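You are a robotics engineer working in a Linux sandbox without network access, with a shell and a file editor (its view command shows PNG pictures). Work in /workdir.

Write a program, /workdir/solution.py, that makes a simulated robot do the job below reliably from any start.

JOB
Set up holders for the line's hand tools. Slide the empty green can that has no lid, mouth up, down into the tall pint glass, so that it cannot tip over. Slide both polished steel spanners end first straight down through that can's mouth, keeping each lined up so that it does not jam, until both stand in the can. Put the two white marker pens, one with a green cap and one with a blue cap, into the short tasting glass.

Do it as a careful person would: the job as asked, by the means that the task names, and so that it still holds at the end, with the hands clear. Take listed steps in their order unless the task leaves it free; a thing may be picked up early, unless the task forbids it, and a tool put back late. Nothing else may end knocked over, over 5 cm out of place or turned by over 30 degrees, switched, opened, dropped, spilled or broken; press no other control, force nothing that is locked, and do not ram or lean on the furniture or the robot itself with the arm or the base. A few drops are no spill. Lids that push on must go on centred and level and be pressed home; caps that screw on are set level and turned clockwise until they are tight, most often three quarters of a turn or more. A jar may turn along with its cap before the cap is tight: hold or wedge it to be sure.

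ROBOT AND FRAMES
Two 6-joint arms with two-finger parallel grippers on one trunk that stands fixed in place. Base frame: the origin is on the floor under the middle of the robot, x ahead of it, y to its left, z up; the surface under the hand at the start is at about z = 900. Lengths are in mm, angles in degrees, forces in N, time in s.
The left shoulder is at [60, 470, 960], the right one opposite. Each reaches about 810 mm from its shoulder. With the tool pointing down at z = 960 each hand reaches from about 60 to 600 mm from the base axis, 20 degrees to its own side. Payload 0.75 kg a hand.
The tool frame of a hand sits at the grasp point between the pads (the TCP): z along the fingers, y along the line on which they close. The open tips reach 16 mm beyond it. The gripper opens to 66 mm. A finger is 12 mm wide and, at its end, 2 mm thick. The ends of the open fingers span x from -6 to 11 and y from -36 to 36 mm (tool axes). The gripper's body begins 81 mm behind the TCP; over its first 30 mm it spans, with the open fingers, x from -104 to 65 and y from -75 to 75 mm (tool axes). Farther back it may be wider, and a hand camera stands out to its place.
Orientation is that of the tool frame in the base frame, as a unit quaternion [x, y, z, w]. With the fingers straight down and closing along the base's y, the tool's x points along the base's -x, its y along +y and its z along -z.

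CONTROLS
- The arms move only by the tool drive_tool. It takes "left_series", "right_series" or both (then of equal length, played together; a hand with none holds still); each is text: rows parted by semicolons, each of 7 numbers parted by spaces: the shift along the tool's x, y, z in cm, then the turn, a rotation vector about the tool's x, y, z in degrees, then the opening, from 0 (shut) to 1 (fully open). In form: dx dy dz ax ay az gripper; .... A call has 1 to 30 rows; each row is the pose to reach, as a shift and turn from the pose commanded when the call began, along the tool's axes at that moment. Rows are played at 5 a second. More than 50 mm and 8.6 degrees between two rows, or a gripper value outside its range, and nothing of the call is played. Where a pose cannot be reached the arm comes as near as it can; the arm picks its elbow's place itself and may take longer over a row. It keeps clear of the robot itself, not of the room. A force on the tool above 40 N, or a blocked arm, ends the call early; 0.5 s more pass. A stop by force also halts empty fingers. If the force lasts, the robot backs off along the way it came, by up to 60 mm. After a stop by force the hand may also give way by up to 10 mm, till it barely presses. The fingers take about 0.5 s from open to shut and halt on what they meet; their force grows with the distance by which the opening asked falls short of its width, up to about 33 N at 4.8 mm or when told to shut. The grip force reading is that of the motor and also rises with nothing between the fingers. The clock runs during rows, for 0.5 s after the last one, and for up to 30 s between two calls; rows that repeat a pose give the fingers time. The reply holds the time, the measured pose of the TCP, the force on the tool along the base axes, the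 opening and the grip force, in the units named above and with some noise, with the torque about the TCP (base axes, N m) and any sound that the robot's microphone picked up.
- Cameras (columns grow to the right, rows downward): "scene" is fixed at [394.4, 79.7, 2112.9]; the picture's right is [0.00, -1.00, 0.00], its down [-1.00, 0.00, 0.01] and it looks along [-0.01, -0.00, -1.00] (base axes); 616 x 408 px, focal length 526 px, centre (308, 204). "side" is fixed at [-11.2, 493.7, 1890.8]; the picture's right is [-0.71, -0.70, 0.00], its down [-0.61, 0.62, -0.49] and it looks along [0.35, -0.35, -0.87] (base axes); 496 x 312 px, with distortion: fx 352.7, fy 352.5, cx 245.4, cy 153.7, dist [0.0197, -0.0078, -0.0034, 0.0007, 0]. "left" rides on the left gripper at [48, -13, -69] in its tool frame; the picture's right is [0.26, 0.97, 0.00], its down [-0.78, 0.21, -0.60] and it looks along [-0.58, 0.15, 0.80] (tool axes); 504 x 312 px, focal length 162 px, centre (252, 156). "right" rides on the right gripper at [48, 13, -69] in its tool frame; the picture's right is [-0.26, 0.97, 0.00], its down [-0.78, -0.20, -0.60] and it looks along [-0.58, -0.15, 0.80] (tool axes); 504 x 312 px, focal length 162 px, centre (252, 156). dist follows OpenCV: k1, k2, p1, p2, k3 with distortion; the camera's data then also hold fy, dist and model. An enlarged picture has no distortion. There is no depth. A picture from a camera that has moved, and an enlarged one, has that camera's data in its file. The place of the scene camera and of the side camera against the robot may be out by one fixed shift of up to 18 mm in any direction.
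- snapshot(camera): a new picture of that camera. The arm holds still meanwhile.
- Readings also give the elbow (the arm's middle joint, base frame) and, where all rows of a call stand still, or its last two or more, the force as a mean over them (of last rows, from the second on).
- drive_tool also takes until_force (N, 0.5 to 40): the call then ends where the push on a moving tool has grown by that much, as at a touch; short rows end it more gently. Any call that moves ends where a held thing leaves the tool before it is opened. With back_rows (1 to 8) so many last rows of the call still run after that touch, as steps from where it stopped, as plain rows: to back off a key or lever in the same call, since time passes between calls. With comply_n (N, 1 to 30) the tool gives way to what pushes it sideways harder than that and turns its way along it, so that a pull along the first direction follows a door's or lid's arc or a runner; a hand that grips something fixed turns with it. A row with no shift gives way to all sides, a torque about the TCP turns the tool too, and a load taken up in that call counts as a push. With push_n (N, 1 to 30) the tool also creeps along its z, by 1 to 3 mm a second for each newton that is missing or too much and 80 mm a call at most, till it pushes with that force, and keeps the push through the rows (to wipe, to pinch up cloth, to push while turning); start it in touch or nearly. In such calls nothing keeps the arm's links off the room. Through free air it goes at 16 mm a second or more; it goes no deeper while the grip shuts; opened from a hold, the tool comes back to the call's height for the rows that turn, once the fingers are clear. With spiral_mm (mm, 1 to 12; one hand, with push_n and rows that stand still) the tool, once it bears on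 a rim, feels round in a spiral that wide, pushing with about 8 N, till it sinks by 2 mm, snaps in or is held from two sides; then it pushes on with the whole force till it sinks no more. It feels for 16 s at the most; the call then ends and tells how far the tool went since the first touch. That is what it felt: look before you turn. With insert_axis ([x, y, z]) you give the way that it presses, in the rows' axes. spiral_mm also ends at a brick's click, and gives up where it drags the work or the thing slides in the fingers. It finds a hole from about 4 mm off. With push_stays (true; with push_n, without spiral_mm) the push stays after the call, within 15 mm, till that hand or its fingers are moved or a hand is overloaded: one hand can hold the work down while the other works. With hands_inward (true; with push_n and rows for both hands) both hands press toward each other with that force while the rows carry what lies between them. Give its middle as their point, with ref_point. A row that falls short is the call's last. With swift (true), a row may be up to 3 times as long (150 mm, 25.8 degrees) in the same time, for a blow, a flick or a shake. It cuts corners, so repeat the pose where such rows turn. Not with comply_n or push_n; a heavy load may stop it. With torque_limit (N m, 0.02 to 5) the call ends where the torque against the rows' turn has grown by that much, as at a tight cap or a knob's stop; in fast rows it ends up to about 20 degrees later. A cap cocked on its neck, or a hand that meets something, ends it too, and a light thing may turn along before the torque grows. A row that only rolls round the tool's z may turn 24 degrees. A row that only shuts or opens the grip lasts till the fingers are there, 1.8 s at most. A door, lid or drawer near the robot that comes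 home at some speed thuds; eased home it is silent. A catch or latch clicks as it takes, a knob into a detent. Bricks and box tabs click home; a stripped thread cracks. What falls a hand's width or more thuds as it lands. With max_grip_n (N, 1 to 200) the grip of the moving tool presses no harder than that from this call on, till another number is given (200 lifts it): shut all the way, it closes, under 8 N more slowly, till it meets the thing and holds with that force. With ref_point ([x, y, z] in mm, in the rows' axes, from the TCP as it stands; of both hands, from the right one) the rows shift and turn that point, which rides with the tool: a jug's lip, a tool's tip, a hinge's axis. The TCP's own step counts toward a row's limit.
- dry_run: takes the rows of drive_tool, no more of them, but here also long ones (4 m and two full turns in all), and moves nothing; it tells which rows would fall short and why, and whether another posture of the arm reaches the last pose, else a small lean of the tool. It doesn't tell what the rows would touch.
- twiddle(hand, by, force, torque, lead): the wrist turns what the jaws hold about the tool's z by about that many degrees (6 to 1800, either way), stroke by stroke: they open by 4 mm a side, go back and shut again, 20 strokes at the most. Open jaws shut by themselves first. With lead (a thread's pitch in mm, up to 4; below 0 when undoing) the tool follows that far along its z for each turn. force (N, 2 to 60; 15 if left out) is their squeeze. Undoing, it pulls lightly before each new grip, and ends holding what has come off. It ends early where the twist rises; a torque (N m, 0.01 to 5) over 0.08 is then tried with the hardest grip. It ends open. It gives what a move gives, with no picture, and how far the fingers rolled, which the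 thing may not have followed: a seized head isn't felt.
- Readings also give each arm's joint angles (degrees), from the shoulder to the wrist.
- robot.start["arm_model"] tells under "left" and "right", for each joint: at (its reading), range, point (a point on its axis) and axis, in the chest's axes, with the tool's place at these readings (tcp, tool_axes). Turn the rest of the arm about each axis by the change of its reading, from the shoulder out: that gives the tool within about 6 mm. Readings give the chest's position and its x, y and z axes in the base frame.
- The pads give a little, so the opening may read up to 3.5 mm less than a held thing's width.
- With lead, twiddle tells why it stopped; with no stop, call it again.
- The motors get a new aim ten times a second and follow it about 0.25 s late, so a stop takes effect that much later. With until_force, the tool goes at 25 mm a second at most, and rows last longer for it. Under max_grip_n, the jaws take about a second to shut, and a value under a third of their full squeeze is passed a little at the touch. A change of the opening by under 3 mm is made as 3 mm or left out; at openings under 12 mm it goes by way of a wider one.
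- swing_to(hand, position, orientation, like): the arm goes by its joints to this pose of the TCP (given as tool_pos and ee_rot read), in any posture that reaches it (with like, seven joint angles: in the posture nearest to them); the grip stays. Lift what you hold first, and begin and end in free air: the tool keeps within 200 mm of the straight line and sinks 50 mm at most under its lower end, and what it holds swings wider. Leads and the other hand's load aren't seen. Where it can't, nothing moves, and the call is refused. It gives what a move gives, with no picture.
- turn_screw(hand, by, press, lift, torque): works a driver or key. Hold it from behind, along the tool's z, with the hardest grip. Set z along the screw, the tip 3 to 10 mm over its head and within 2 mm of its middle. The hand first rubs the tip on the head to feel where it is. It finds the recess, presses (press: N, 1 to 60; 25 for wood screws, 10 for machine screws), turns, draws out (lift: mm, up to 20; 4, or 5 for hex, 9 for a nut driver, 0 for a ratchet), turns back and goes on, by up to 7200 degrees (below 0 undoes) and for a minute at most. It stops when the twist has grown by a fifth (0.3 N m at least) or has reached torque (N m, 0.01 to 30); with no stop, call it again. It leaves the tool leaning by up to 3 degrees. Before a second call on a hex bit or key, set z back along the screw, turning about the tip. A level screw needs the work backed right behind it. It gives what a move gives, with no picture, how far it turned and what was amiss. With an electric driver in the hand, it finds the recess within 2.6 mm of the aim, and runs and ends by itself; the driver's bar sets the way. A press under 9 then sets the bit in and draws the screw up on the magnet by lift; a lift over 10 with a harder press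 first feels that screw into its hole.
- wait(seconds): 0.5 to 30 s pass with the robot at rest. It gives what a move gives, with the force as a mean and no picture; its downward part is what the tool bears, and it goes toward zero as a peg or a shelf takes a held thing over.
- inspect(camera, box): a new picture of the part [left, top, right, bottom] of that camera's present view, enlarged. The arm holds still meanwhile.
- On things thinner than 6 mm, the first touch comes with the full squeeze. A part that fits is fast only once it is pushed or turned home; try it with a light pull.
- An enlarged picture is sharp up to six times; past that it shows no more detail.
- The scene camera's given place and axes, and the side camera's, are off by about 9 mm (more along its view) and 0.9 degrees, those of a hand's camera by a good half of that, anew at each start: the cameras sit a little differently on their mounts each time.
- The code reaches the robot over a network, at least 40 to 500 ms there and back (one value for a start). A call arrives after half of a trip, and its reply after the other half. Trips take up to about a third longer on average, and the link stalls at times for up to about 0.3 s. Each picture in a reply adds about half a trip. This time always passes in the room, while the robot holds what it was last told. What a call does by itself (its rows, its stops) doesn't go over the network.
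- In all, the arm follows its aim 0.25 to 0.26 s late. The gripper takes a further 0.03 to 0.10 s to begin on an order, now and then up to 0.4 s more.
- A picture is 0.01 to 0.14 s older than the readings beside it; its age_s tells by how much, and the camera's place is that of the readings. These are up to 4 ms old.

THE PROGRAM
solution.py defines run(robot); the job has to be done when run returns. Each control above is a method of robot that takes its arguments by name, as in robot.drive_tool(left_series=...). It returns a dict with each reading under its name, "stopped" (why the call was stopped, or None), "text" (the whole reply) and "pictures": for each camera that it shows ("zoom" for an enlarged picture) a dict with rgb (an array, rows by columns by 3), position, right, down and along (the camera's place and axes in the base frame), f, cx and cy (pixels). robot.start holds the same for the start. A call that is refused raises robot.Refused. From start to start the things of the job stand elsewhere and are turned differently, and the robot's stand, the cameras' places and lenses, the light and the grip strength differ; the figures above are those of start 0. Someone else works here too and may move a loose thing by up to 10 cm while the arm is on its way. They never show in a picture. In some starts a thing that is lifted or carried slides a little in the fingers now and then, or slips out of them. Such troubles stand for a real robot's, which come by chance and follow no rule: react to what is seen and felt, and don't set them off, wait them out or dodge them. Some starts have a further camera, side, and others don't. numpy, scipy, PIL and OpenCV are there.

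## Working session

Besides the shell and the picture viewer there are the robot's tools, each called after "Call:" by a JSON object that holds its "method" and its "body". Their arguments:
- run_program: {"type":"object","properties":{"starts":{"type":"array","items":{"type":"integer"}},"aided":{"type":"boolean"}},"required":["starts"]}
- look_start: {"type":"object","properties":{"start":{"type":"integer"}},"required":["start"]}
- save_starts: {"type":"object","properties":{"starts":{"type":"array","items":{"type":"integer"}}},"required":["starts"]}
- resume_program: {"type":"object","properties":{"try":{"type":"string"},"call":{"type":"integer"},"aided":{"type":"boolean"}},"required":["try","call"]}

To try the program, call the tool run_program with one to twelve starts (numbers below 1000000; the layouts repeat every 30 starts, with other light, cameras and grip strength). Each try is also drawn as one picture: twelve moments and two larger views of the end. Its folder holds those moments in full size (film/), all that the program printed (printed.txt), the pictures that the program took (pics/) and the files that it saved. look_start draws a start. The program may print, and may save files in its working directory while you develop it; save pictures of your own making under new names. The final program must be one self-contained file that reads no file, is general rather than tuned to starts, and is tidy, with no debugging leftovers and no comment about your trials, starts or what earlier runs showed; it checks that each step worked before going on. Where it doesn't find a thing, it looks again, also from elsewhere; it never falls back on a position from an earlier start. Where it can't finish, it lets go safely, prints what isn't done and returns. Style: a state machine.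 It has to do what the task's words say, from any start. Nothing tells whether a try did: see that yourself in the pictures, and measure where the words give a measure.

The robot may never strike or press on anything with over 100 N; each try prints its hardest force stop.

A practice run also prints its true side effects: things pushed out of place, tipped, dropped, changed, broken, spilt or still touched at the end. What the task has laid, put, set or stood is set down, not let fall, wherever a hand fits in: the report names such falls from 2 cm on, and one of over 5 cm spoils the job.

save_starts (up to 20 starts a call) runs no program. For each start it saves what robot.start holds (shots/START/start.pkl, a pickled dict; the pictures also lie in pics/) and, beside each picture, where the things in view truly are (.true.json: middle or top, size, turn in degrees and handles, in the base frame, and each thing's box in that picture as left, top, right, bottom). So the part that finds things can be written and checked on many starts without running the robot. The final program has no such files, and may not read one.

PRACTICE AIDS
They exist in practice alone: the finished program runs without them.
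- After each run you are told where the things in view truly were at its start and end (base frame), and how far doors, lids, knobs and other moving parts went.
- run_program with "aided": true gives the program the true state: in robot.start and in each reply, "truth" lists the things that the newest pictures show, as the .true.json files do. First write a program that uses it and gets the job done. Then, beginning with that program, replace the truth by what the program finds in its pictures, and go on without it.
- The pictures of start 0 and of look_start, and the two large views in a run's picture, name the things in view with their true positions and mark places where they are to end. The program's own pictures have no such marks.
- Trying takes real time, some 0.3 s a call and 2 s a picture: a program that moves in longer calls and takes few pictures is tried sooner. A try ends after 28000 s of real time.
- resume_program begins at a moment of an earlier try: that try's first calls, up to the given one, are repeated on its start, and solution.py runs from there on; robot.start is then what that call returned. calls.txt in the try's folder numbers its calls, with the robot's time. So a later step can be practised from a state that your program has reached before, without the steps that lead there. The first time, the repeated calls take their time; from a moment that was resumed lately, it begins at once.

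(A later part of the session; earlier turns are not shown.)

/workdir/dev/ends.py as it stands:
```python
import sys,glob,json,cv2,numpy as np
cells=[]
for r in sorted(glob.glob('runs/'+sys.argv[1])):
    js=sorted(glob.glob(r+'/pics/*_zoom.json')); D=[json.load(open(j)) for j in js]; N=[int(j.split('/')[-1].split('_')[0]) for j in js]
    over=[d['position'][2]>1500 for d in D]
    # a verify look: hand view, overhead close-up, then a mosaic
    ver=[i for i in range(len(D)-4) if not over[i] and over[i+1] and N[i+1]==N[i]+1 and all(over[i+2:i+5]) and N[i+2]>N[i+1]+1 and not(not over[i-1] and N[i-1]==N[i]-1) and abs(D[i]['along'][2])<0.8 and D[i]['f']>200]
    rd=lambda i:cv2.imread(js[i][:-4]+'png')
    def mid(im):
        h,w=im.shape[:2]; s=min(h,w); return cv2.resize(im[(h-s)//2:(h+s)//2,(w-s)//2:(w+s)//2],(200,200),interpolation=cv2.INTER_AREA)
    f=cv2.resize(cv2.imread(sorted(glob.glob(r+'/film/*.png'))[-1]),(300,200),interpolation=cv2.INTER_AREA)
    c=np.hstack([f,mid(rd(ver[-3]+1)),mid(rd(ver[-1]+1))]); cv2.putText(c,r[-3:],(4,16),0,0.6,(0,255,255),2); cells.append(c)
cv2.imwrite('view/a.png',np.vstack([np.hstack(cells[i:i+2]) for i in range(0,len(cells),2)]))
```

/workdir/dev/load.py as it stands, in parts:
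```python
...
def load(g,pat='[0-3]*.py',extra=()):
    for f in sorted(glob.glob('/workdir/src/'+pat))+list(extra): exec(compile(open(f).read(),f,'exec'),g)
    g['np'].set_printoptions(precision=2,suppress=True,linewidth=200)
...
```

View /workdir/view/ends041.png

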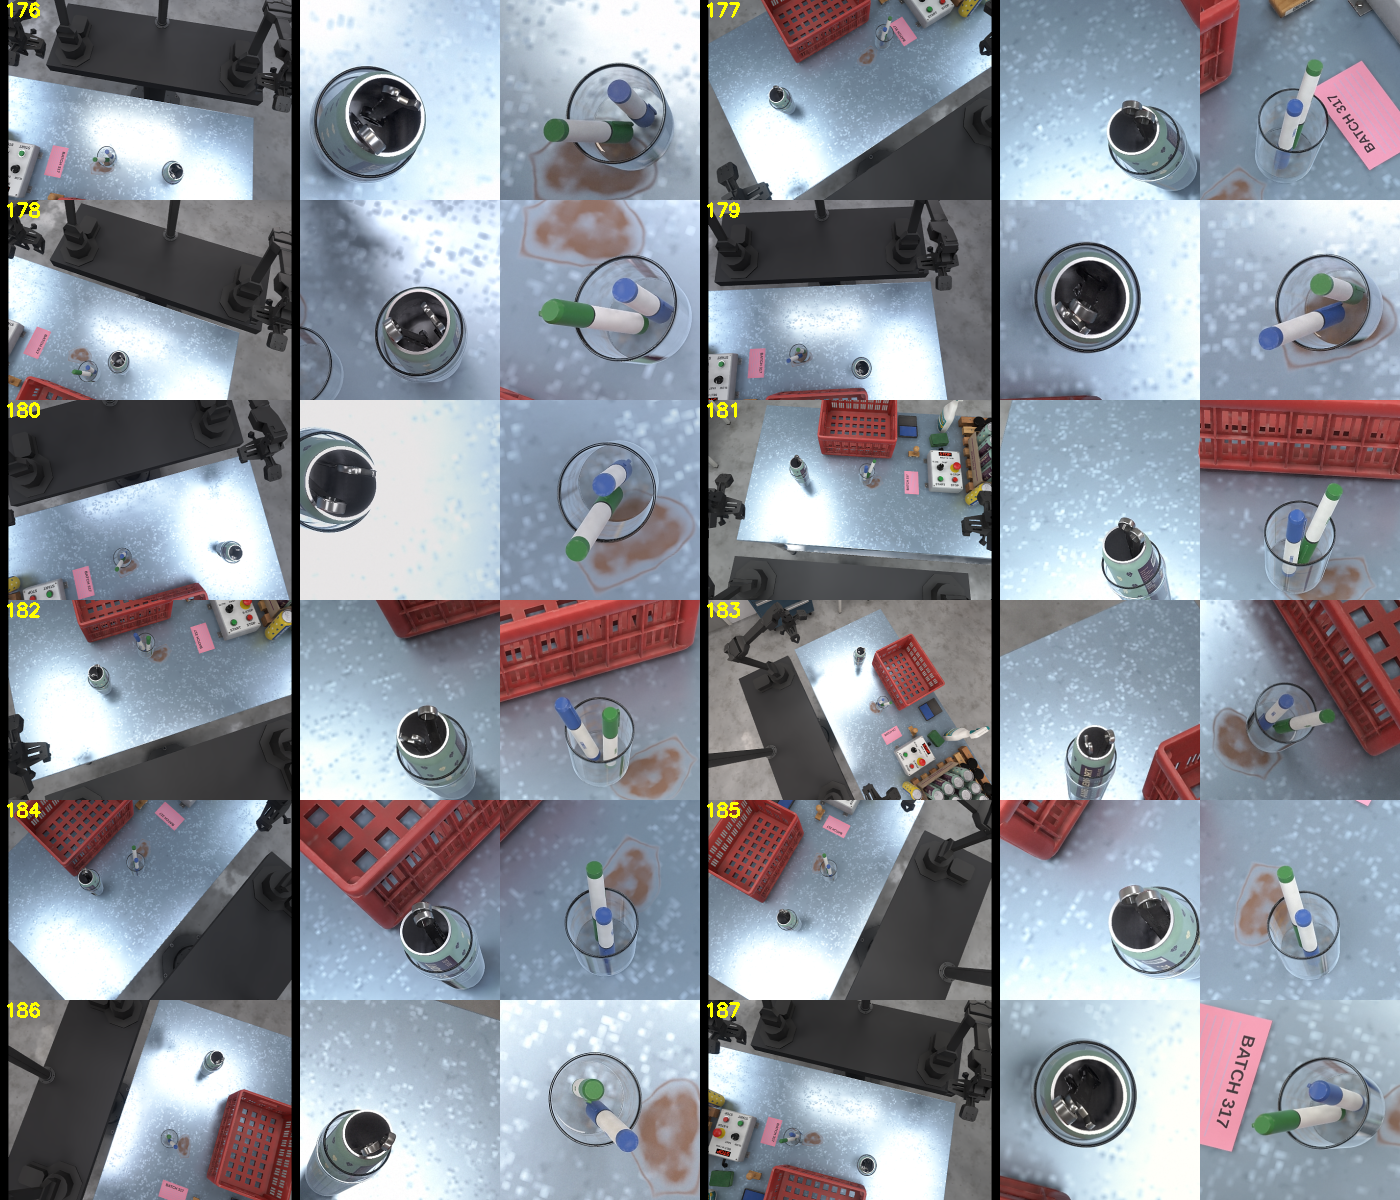

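Call:
{"method": "run_program", "body": {"starts": [188,189,190,191,192,193], "aided": false}}

```text
start 188: the program ran to its end; ended at 724 s after 441 calls; force stops 0; side effects: none; picture: runs/042_start188/film.png
truly, at the start (base frame, mm): open can middle [574.0, -15.0, 977.0], turned -97.0 degrees; sample glass middle [680.0, 195.0, 975.0], turned -117.0 degrees; spanner middle [546.0, 85.0, 904.0], turned 17.0 degrees; rail spanner middle [447.0, 212.0, 904.0], turned 143.0 degrees; marker pen middle [582.0, -209.0, 909.0], turned -83.0 degrees; tasting glass middle [732.0, -170.0, 946.0], turned -81.0 degrees; marker pen middle [485.0, -235.0, 909.0], turned 140.0 degrees; pilsner can middle [624.0, -720.0, 978.0], turned -85.0 degrees; green start button middle [700.0, -543.0, 967.0], slid to -0.0 (shut 0.0, open 5.0)
truly, at the end (base frame, mm): open can middle [679.0, 194.0, 1024.0], turned -81.0 degrees; sample glass middle [680.0, 195.0, 975.0], turned -117.0 degrees; spanner middle [674.0, 187.0, 1036.0], turned 132.0 degrees; rail spanner middle [689.0, 191.0, 1037.0], turned 163.0 degrees; marker pen middle [724.0, -164.0, 980.0], turned 49.0 degrees; tasting glass middle [732.0, -170.0, 946.0], turned -81.0 degrees; marker pen middle [745.0, -189.0, 979.0], turned 118.0 degrees; pilsner can middle [624.0, -720.0, 978.0], turned -85.0 degrees
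truly, parts that move: green start button slides from 0 (shut) to 5 (open) mm: -0 at the start, -0 to -0 on the way, -0 at the end; speed dial turns from -60 (shut) to 60 (open) degrees: 0 at the start, 0 to 0 on the way, 0 at the end; red stop button slides from 0 (shut) to 5 (open) mm: -0 at the start, -0 to -0 on the way, -0 at the end; emergency stop slides from 0 (shut) to 7 (open) mm: 0 at the start, 0 to 0 on the way, 0 at the end
done

start 189: the program ran to its end; ended at 739 s after 452 calls; force stops 0; side effects: none; picture: runs/042_start189/film.png
truly, at the start (base frame, mm): open can middle [430.0, 47.0, 977.0], turned -137.0 degrees; sample glass middle [636.0, 173.0, 975.0], turned -58.0 degrees; spanner middle [471.0, 277.0, 904.0], turned 73.0 degrees; rail spanner middle [324.0, 162.0, 904.0], turned 16.0 degrees; marker pen middle [492.0, -206.0, 909.0], turned -122.0 degrees; tasting glass middle [612.0, -175.0, 946.0], turned -28.0 degrees; marker pen middle [360.0, -115.0, 909.0], turned 136.0 degrees; can tab middle [535.0, -619.0, 1054.0], turned to -0.0 degrees (shut 0.0, open 85.0); pilsner can middle [524.0, -620.0, 978.0], turned -85.0 degrees; green start button middle [600.0, -443.0, 967.0], slid to -0.0 (shut 0.0, open 5.0); red stop button middle [600.0, -517.0, 967.0], slid to -0.0 (shut 0.0, open 5.0); dark ale can middle [612.0, -661.0, 1023.0], turned 28.0 degrees; dark ale can middle [524.0, -740.0, 978.0], turned -50.0 degrees; emergency stop middle [665.0, -524.0, 985.0], slid to 0.0 (shut 0.0, open 7.0); speed dial middle [663.0, -446.0, 971.0], turned to 0.0 degrees (shut -60.0, open 60.0); batch card middle [600.0, -310.0, 901.0], turned 0.0 degrees
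truly, at the end (base frame, mm): open can middle [638.0, 176.0, 1024.0], turned -89.0 degrees; sample glass middle [636.0, 175.0, 975.0], turned -58.0 degrees; spanner middle [632.0, 186.0, 1037.0], turned 48.0 degrees; rail spanner middle [646.0, 169.0, 1037.0], turned 164.0 degrees; marker pen middle [627.0, -195.0, 979.0], turned -53.0 degrees; tasting glass middle [612.0, -175.0, 946.0], turned -28.0 degrees; marker pen middle [594.0, -167.0, 980.0], turned -30.0 degrees; can tab middle [535.0, -619.0, 1054.0], turned to -0.0 degrees (shut 0.0, open 85.0); pilsner can middle [524.0, -620.0, 978.0], turned -85.0 degrees; green start button middle [600.0, -443.0, 967.0], slid to -0.0 (shut 0.0, open 5.0); red stop button middle [600.0, -517.0, 967.0], slid to -0.0 (shut 0.0, open 5.0); dark ale can middle [612.0, -661.0, 1023.0], turned 28.0 degrees; dark ale can middle [524.0, -740.0, 978.0], turned -50.0 degrees; emergency stop middle [665.0, -524.0, 985.0], slid to 0.0 (shut 0.0, open 7.0); speed dial middle [663.0, -446.0, 971.0], turned to 0.0 degrees (shut -60.0, open 60.0); batch card middle [600.0, -310.0, 901.0], turned 0.0 degrees
truly, parts that move: can tab turns from 0 (shut) to 85 (open) degrees: -0 at the start, -0 to -0 on the way, -0 at the end; green start button slides from 0 (shut) to 5 (open) mm: -0 at the start, -0 to -0 on the way, -0 at the end; red stop button slides from 0 (shut) to 5 (open) mm: -0 at the start, -0 to -0 on the way, -0 at the end; emergency stop slides from 0 (shut) to 7 (open) mm: 0 at the start, 0 to 0 on the way, 0 at the end; speed dial turns from -60 (shut) to 60 (open) degrees: 0 at the start, 0 to 0 on the way, 0 at the end
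approach: the spanner is no longer where it was
done

start 190: the program ran to its end; ended at 727 s after 451 calls; force stops 0; side effects: none; picture: runs/042_start190/film.png
truly, at the start (base frame, mm): open can middle [394.0, -8.0, 977.0], turned 99.0 degrees; sample glass middle [540.0, 147.0, 975.0], turned -153.0 degrees; spanner middle [396.0, 200.0, 904.0], turned 94.0 degrees; rail spanner middle [330.0, 150.0, 904.0], turned -90.0 degrees; marker pen middle [360.0, -277.0, 909.0], turned -172.0 degrees; tasting glass middle [563.0, -69.0, 946.0], turned 28.0 degrees; marker pen middle [404.0, -134.0, 909.0], turned 170.0 degrees; can tab middle [585.0, -669.0, 1054.0], turned to -0.0 degrees (shut 0.0, open 85.0); pilsner can middle [574.0, -670.0, 978.0], turned -85.0 degrees; green start button middle [650.0, -493.0, 967.0], slid to -0.0 (shut 0.0, open 5.0); red stop button middle [650.0, -567.0, 967.0], slid to -0.0 (shut 0.0, open 5.0); batch card middle [650.0, -360.0, 901.0], turned 0.0 degrees
truly, at the end (base frame, mm): open can middle [540.0, 147.0, 1024.0], turned 125.0 degrees; sample glass middle [540.0, 147.0, 975.0], turned -153.0 degrees; spanner middle [528.0, 151.0, 1038.0], turned -127.0 degrees; rail spanner middle [547.0, 137.0, 1037.0], turned 138.0 degrees; marker pen middle [553.0, -61.0, 980.0], turned 41.0 degrees; tasting glass middle [563.0, -69.0, 946.0], turned 28.0 degrees; marker pen middle [583.0, -85.0, 979.0], turned -38.0 degrees; can tab middle [585.0, -669.0, 1054.0], turned to -0.0 degrees (shut 0.0, open 85.0); pilsner can middle [574.0, -670.0, 978.0], turned -85.0 degrees; green start button middle [650.0, -493.0, 967.0], slid to -0.0 (shut 0.0, open 5.0); red stop button middle [650.0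, -567.0, 967.0], slid to -0.0 (shut 0.0, open 5.0)
truly, parts that move: can tab turns from 0 (shut) to 85 (open) degrees: -0 at the start, -0 to -0 on the way, -0 at the end; green start button slides from 0 (shut) to 5 (open) mm: -0 at the start, -0 to -0 on the way, -0 at the end; red stop button slides from 0 (shut) to 5 (open) mm: -0 at the start, -0 to -0 on the way, -0 at the end; speed dial turns from -60 (shut) to 60 (open) degrees: 0 at the start, 0 to 0 on the way, 0 at the end; bucket handle turns from 93 (shut) to -93 (open) degrees: 93 at the start, 93 to 93 on the way, 93 at the end; emergency stop slides from 0 (shut) to 7 (open) mm: 0 at the start, 0 to 0 on the way, 0 at the end
approach: the spanner is no longer where it was
done

start 191: the program ran to its end; ended at 743 s after 470 calls; force stops 0; side effects: none; picture: runs/042_start191/film.png
truly, at the start (base frame, mm): open can middle [422.0, -10.0, 977.0], turned 38.0 degrees; sample glass middle [542.0, 105.0, 975.0], turned 169.0 degrees; spanner middle [441.0, 342.0, 904.0], turned -100.0 degrees; rail spanner middle [341.0, 324.0, 904.0], turned 122.0 degrees; marker pen middle [382.0, -230.0, 909.0], turned 49.0 degrees; tasting glass middle [566.0, -57.0, 946.0], turned -149.0 degrees; marker pen middle [372.0, -122.0, 909.0], turned -4.0 degrees; can tab middle [535.0, -619.0, 1054.0], turned to -0.0 degrees (shut 0.0, open 85.0); pilsner can middle [524.0, -620.0, 978.0], turned -85.0 degrees; green start button middle [600.0, -443.0, 967.0], slid to -0.0 (shut 0.0, open 5.0); red stop button middle [600.0, -517.0, 967.0], slid to -0.0 (shut 0.0, open 5.0); dark ale can middle [612.0, -661.0, 1023.0], turned 28.0 degrees; dark ale can middle [524.0, -740.0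, 978.0], turned -50.0 degrees; emergency stop middle [665.0, -524.0, 985.0], slid to 0.0 (shut 0.0, open 7.0); speed dial middle [663.0, -446.0, 971.0], turned to 0.0 degrees (shut -60.0, open 60.0); dark ale can middle [612.0, -728.0, 1023.0], turned -3.0 degrees
truly, at the end (base frame, mm): open can middle [539.0, 106.0, 1024.0], turned 84.0 degrees; sample glass middle [542.0, 106.0, 975.0], turned 169.0 degrees; spanner middle [543.0, 98.0, 1037.0], turned 105.0 degrees; rail spanner middle [522.0, 114.0, 1036.0], turned 33.0 degrees; marker pen middle [585.0, -74.0, 979.0], turned -43.0 degrees; tasting glass middle [566.0, -57.0, 946.0], turned -148.0 degrees; marker pen middle [556.0, -48.0, 979.0], turned -133.0 degrees; can tab middle [535.0, -619.0, 1054.0], turned to -0.0 degrees (shut 0.0, open 85.0); pilsner can middle [524.0, -620.0, 978.0], turned -85.0 degrees; green start button middle [600.0, -443.0, 967.0], slid to -0.0 (shut 0.0, open 5.0); red stop button middle [600.0, -517.0, 967.0], slid to -0.0 (shut 0.0, open 5.0); dark ale can middle [612.0, -661.0, 1023.0], turned 28.0 degrees; dark ale can middle [524.0, -740.0, 978.0], turned -50.0 degrees; emergency stop middle [665.0, -524.0, 985.0], slid to 0.0 (shut 0.0, open 7.0); speed dial middle [663.0, -446.0, 971.0], turned to 0.0 degrees (shut -60.0, open 60.0); dark ale can middle [612.0, -728.0, 1023.0], turned -3.0 degrees
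truly, parts that move: can tab turns from 0 (shut) to 85 (open) degrees: -0 at the start, -0 to -0 on the way, -0 at the end; green start button slides from 0 (shut) to 5 (open) mm: -0 at the start, -0 to -0 on the way, -0 at the end; red stop button slides from 0 (shut) to 5 (open) mm: -0 at the start, -0 to -0 on the way, -0 at the end; emergency stop slides from 0 (shut) to 7 (open) mm: 0 at the start, 0 to 0 on the way, 0 at the end; speed dial turns from -60 (shut) to 60 (open) degrees: 0 at the start, 0 to 0 on the way, 0 at the end; can tab turns from 0 (shut) to 85 (open) degrees: -0 at the start, -0 to -0 on the way, -0 at the end; can tab turns from 0 (shut) to 85 (open) degrees: -0 at the start, -0 to -0 on the way, -0 at the end
approach: the pen is no longer where it was
done

start 192: the program ran to its end; ended at 671 s after 456 calls; force stops 0; side effects: none; picture: runs/042_start192/film.png
truly, at the start (base frame, mm): open can middle [484.0, 158.0, 977.0], turned -82.0 degrees; sample glass middle [560.0, 259.0, 975.0], turned -82.0 degrees; spanner middle [468.0, 324.0, 904.0], turned -98.0 degrees; rail spanner middle [305.0, 266.0, 904.0], turned -63.0 degrees; marker pen middle [443.0, -120.0, 909.0], turned -1.0 degrees; tasting glass middle [517.0, 46.0, 946.0], turned -159.0 degrees; marker pen middle [305.0, 28.0, 909.0], turned -130.0 degrees; can tab middle [535.0, -519.0, 1054.0], turned to -0.0 degrees (shut 0.0, open 85.0); can tab middle [520.0, -630.0, 1054.0], turned to -0.0 degrees (shut 0.0, open 85.0); pilsner can middle [524.0, -520.0, 978.0], turned -85.0 degrees; can tab middle [608.0, -552.0, 1099.0], turned to -0.0 degrees (shut 0.0, open 85.0); dark ale can middle [524.0, -640.0, 978.0], turned -50.0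 degrees; dark ale can middle [612.0, -561.0, 1023.0], turned 28.0 degrees; red stop button middle [600.0, -417.0, 967.0], slid to -0.0 (shut 0.0, open 5.0); dark ale can middle [612.0, -628.0, 1023.0], turned -3.0 degrees; green start button middle [600.0, -343.0, 967.0], slid to -0.0 (shut 0.0, open 5.0)
truly, at the end (base frame, mm): open can middle [559.0, 257.0, 1024.0], turned -93.0 degrees; sample glass middle [560.0, 259.0, 975.0], turned -82.0 degrees; spanner middle [554.0, 252.0, 1036.0], turned 112.0 degrees; rail spanner middle [566.0, 252.0, 1037.0], turned -35.0 degrees; marker pen middle [507.0, 55.0, 980.0], turned 57.0 degrees; tasting glass middle [517.0, 46.0, 946.0], turned -159.0 degrees; marker pen middle [539.0, 32.0, 979.0], turned -29.0 degrees; can tab middle [535.0, -519.0, 1054.0], turned to -0.0 degrees (shut 0.0, open 85.0); can tab middle [520.0, -630.0, 1054.0], turned to -0.0 degrees (shut 0.0, open 85.0); pilsner can middle [524.0, -520.0, 978.0], turned -85.0 degrees; can tab middle [608.0, -552.0, 1099.0], turned to -0.0 degrees (shut 0.0, open 85.0); dark ale can middle [524.0, -640.0, 978.0], turned -50.0 degrees; dark ale can middle [612.0, -561.0, 1023.0], turned 28.0 degrees; red stop button middle [600.0, -417.0, 967.0], slid to -0.0 (shut 0.0, open 5.0); dark ale can middle [612.0, -628.0, 1023.0], turned -3.0 degrees; green start button middle [600.0, -343.0, 967.0], slid to -0.0 (shut 0.0, open 5.0)
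truly, parts that move: can tab turns from 0 (shut) to 85 (open) degrees: -0 at the start, -0 to -0 on the way, -0 at the end; can tab turns from 0 (shut) to 85 (open) degrees: -0 at the start, -0 to -0 on the way, -0 at the end; can tab turns from 0 (shut) to 85 (open) degrees: -0 at the start, -0 to -0 on the way, -0 at the end; red stop button slides from 0 (shut) to 5 (open) mm: -0 at the start, -0 to -0 on the way, -0 at the end; green start button slides from 0 (shut) to 5 (open) mm: -0 at the start, -0 to -0 on the way, -0 at the end; speed dial turns from -60 (shut) to 60 (open) degrees: 0 at the start, 0 to 0 on the way, 0 at the end; emergency stop slides from 0 (shut) to 7 (open) mm: 0 at the start, 0 to 0 on the way, 0 at the end; can tab turns from 0 (shut) to 85 (open) degrees: -0 at the start, -0 to -0 on the way, -0 at the end
approach: the spanner is no longer where it was
done

start 193: the program ran to its end; ended at 657 s after 413 calls; force stops 0; side effects: none; picture: runs/042_start193/film.png
truly, at the start (base frame, mm): open can middle [486.0, 41.0, 977.0], turned -25.0 degrees; sample glass middle [550.0, 167.0, 975.0], turned -55.0 degrees; spanner middle [465.0, 313.0, 904.0], turned -7.0 degrees; rail spanner middle [321.0, 162.0, 904.0], turned -120.0 degrees; marker pen middle [454.0, -231.0, 909.0], turned -88.0 degrees; tasting glass middle [563.0, -170.0, 946.0], turned -98.0 degrees; marker pen middle [299.0, -2.0, 909.0], turned -176.0 degrees; pilsner can middle [524.0, -670.0, 978.0], turned -85.0 degrees; green start button middle [600.0, -493.0, 967.0], slid to -0.0 (shut 0.0, open 5.0); red stop button middle [600.0, -567.0, 967.0], slid to -0.0 (shut 0.0, open 5.0); can tab middle [520.0, -780.0, 1054.0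], turned to -0.0 degrees (shut 0.0, open 85.0); speed dial middle [663.0, -496.0, 971.0], turned to 0.0 degrees (shut -60.0, open 60.0); batch card middle [600.0, -360.0, 901.0], turned 0.0 degrees; emergency stop middle [665.0, -574.0, 985.0], slid to 0.0 (shut 0.0, open 7.0); dark ale can middle [612.0, -711.0, 1023.0], turned 28.0 degrees; dark ale can middle [524.0, -790.0, 978.0], turned -50.0 degrees
truly, at the end (base frame, mm): open can middle [551.0, 165.0, 1024.0], turned -14.0 degrees; sample glass middle [550.0, 167.0, 975.0], turned -55.0 degrees; spanner middle [560.0, 159.0, 1037.0], turned 126.0 degrees; rail spanner middle [544.0, 161.0, 1036.0], turned 116.0 degrees; marker pen middle [554.0, -164.0, 980.0], turned -20.0 degrees; tasting glass middle [563.0, -170.0, 946.0], turned -98.0 degrees; marker pen middle [577.0, -191.0, 979.0], turned -51.0 degrees; pilsner can middle [524.0, -670.0, 978.0], turned -85.0 degrees; green start button middle [600.0, -493.0, 967.0], slid to -0.0 (shut 0.0, open 5.0); red stop button middle [600.0, -567.0, 967.0], slid to -0.0 (shut 0.0, open 5.0); can tab middle [520.0, -780.0, 1054.0], turned to -0.0 degrees (shut 0.0, open 85.0); speed dial middle [663.0, -496.0, 971.0], turned to 0.0 degrees (shut -60.0, open 60.0); batch card middle [600.0, -360.0, 901.0], turned 0.0 degrees; emergency stop middle [665.0, -574.0, 985.0], slid to 0.0 (shut 0.0, open 7.0); dark ale can middle [612.0, -711.0, 1023.0], turned 28.0 degrees; dark ale can middle [524.0, -790.0, 978.0], turned -50.0 degrees
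truly, parts that move: green start button slides from 0 (shut) to 5 (open) mm: -0 at the start, -0 to -0 on the way, -0 at the end; red stop button slides from 0 (shut) to 5 (open) mm: -0 at the start, -0 to -0 on the way, -0 at the end; can tab turns from 0 (shut) to 85 (open) degrees: -0 at the start, -0 to -0 on the way, -0 at the end; speed dial turns from -60 (shut) to 60 (open) degrees: 0 at the start, 0 to 0 on the way, 0 at the end; emergency stop slides from 0 (shut) to 7 (open) mm: 0 at the start, 0 to 0 on the way, 0 at the end
done
```

```bash
cd /workdir && cat dev/cans.py | head -40
```

```text
import sys,glob,json,cv2,numpy as np
out=[]
for a in sys.argv[1:]:
    r,x,y=a.split(':'); P=np.array([float(x),float(y),1105.]); best=None
    for j in sorted(glob.glob(f'runs/{r}/pics/*_zoom.json'))[-6:]:
        d=json.load(open(j)); v=P-d['position']; im=cv2.imread(j[:-4]+'png')
        if d['position'][2]<1500: continue
        u=np.array([d['cx']+d['f']*v@d['right']/(v@d['along']),d['cy']+d['f']*v@d['down']/(v@d['along'])])
        m=min(u[0],u[1],im.shape[1]-u[0],im.shape[0]-u[1])
        if best is None or m>best[0]: best=(m,im,u)
    c=cv2.resize(cv2.getRectSubPix(best[1],(170,170),tuple(map(float,best[2]))),(340,340),interpolation=cv2.INTER_CUBIC)
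    cv2.putText(c,r[-3:],(4,16),0,0.6,(0,255,255),2); out.append(c)
cv2.imwrite('view/a.png',np.hstack(out))
```

```bash
cd /workdir && python3 dev/ends.py '042_*' && cp view/a.png view/ends042.png && python3 dev/cans.py 041_start177:579:272 041_start181:568:276 && cp view/a.png view/cans041.png; cmp solution.py final_040.py.txt && echo same; for r in runs/040_* runs/041_* runs/042_*; do echo "$r slips=$(grep -c 'left the tool' $r/printed.txt) moved=$(grep -c 'no longer' $r/printed.txt) other=$(grep -vc 'left the tool\|no longer\|^done' $r/printed.txt)"; done
```

```text
same
runs/040_start164 slips=0 moved=0 other=0
runs/040_start165 slips=0 moved=0 other=0
runs/040_start166 slips=0 moved=0 other=0
runs/040_start167 slips=0 moved=1 other=0
runs/040_start168 slips=0 moved=0 other=0
runs/040_start169 slips=1 moved=0 other=0
runs/040_start170 slips=1 moved=0 other=0
runs/040_start171 slips=0 moved=0 other=0
runs/040_start172 slips=0 moved=1 other=0
runs/040_start173 slips=2 moved=0 other=0
runs/040_start174 slips=0 moved=1 other=0
runs/040_start175 slips=0 moved=0 other=0
runs/041_start176 slips=0 moved=0 other=0
runs/041_start177 slips=0 moved=0 other=0
runs/041_start178 slips=0 moved=0 other=0
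runs/041_start179 slips=3 moved=1 other=0
runs/041_start180 slips=0 moved=0 other=0
runs/041_start181 slips=2 moved=0 other=0
runs/041_start182 slips=0 moved=0 other=0
runs/041_start183 slips=0 moved=0 other=0
runs/041_start184 slips=0 moved=1 other=0
runs/041_start185 slips=1 moved=0 other=0
runs/041_start186 slips=1 moved=0 other=0
runs/041_start187 slips=2 moved=1 other=0
runs/042_start188 slips=0 moved=0 other=0
runs/042_start189 slips=0 moved=1 other=0
runs/042_start190 slips=0 moved=1 other=0
runs/042_start191 slips=0 moved=1 other=0
runs/042_start192 slips=0 moved=1 other=0
runs/042_start193 slips=0 moved=0 other=0
```

View /workdir/view/ends042.png

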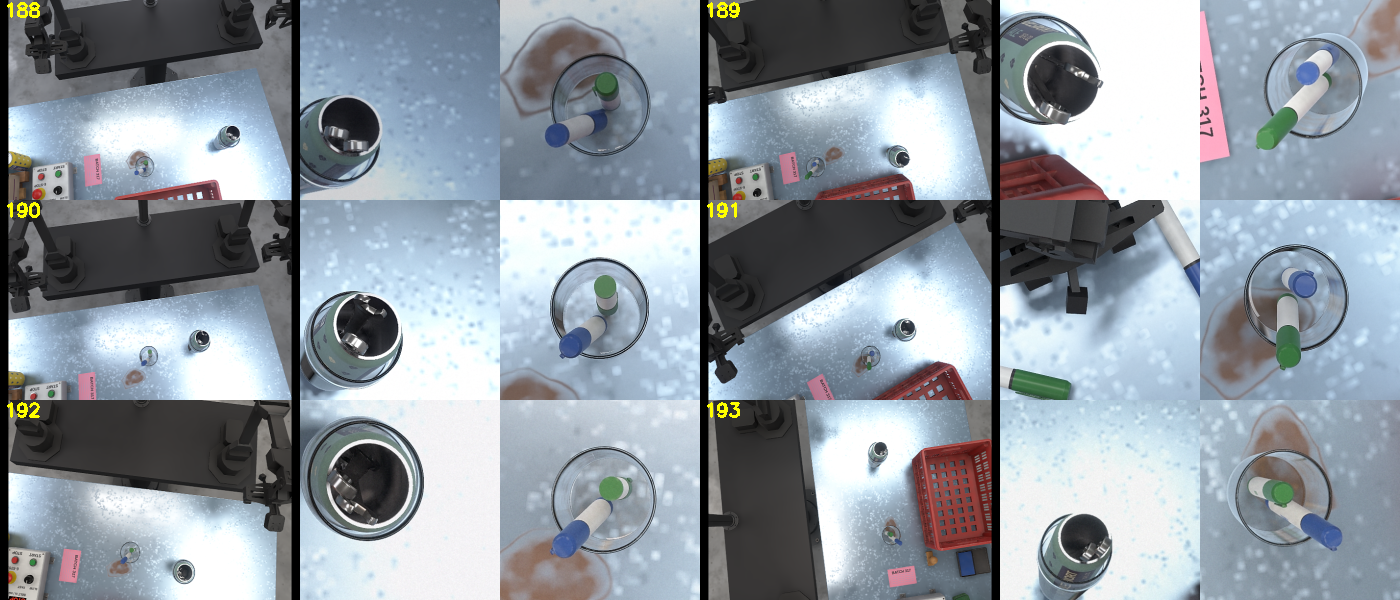

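View /workdir/view/cans041.png

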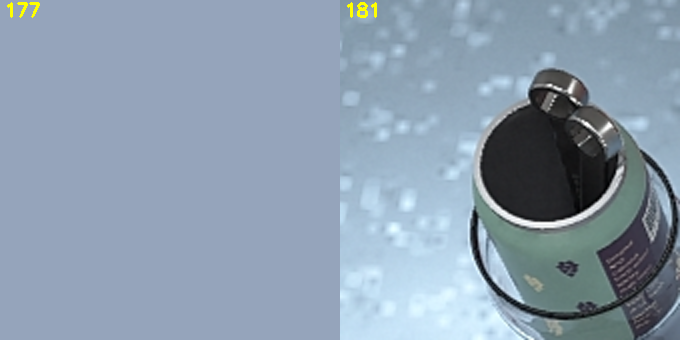

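```bash
cd /workdir && cat > /tmp/c2.py <<'EOF'
import sys,glob,json,cv2,numpy as np
rows=[]
for a in sys.argv[1:]:
    r,x,y=a.split(':'); P=np.array([float(x),float(y),1105.]); got=[]
    for j in sorted(glob.glob(f'runs/{r}/pics/*_zoom.json'))[::-1]:
        d=json.load(open(j)); v=P-np.array(d['position'])
        if d['position'][2]<1500: continue
        im=cv2.imread(j[:-4]+'png')
        u=np.array([d['cx']+d['f']*v@d['right']/(v@d['along']),d['cy']+d['f']*v@d['down']/(v@d['along'])])
        m=min(u[0],u[1],im.shape[1]-u[0],im.shape[0]-u[1])
        if m>40:
            c=cv2.resize(cv2.getRectSubPix(im,(200,200),tuple(map(float,u))),(400,400),interpolation=cv2.INTER_CUBIC)
            cv2.putText(c,r[-3:]+' '+j.split('/')[-1][:-5],(4,16),0,0.6,(0,0,255),2); got.append(c)
        if len(got)==2: break
    while len(got)<2: got.append(np.zeros((400,400,3),np.uint8))
    rows.append(np.hstack(got))
cv2.imwrite('view/cans_b.png',np.vstack(rows))
EOF
python3 /tmp/c2.py 041_start177:579:272 042_start191:539:106; ls runs/041_start177/pics | tail -4; ls runs/042_start191/pics | tail -4
```

```text
472_zoom.json
472_zoom.png
473_zoom.json
473_zoom.png
516_zoom.json
516_zoom.png
517_zoom.json
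517_zoom.png
```

View /workdir/view/cans_b.png

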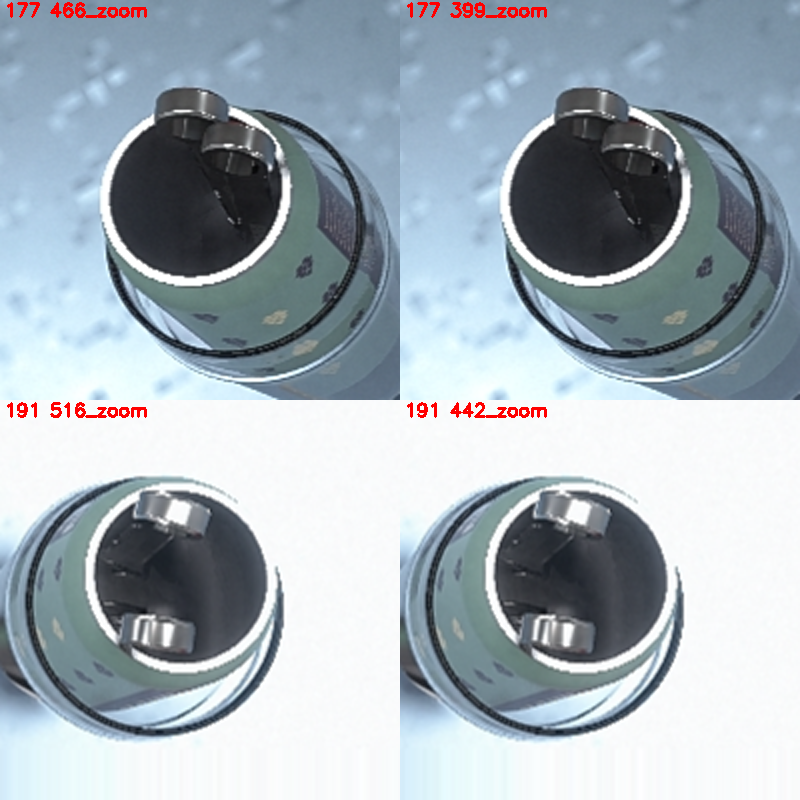

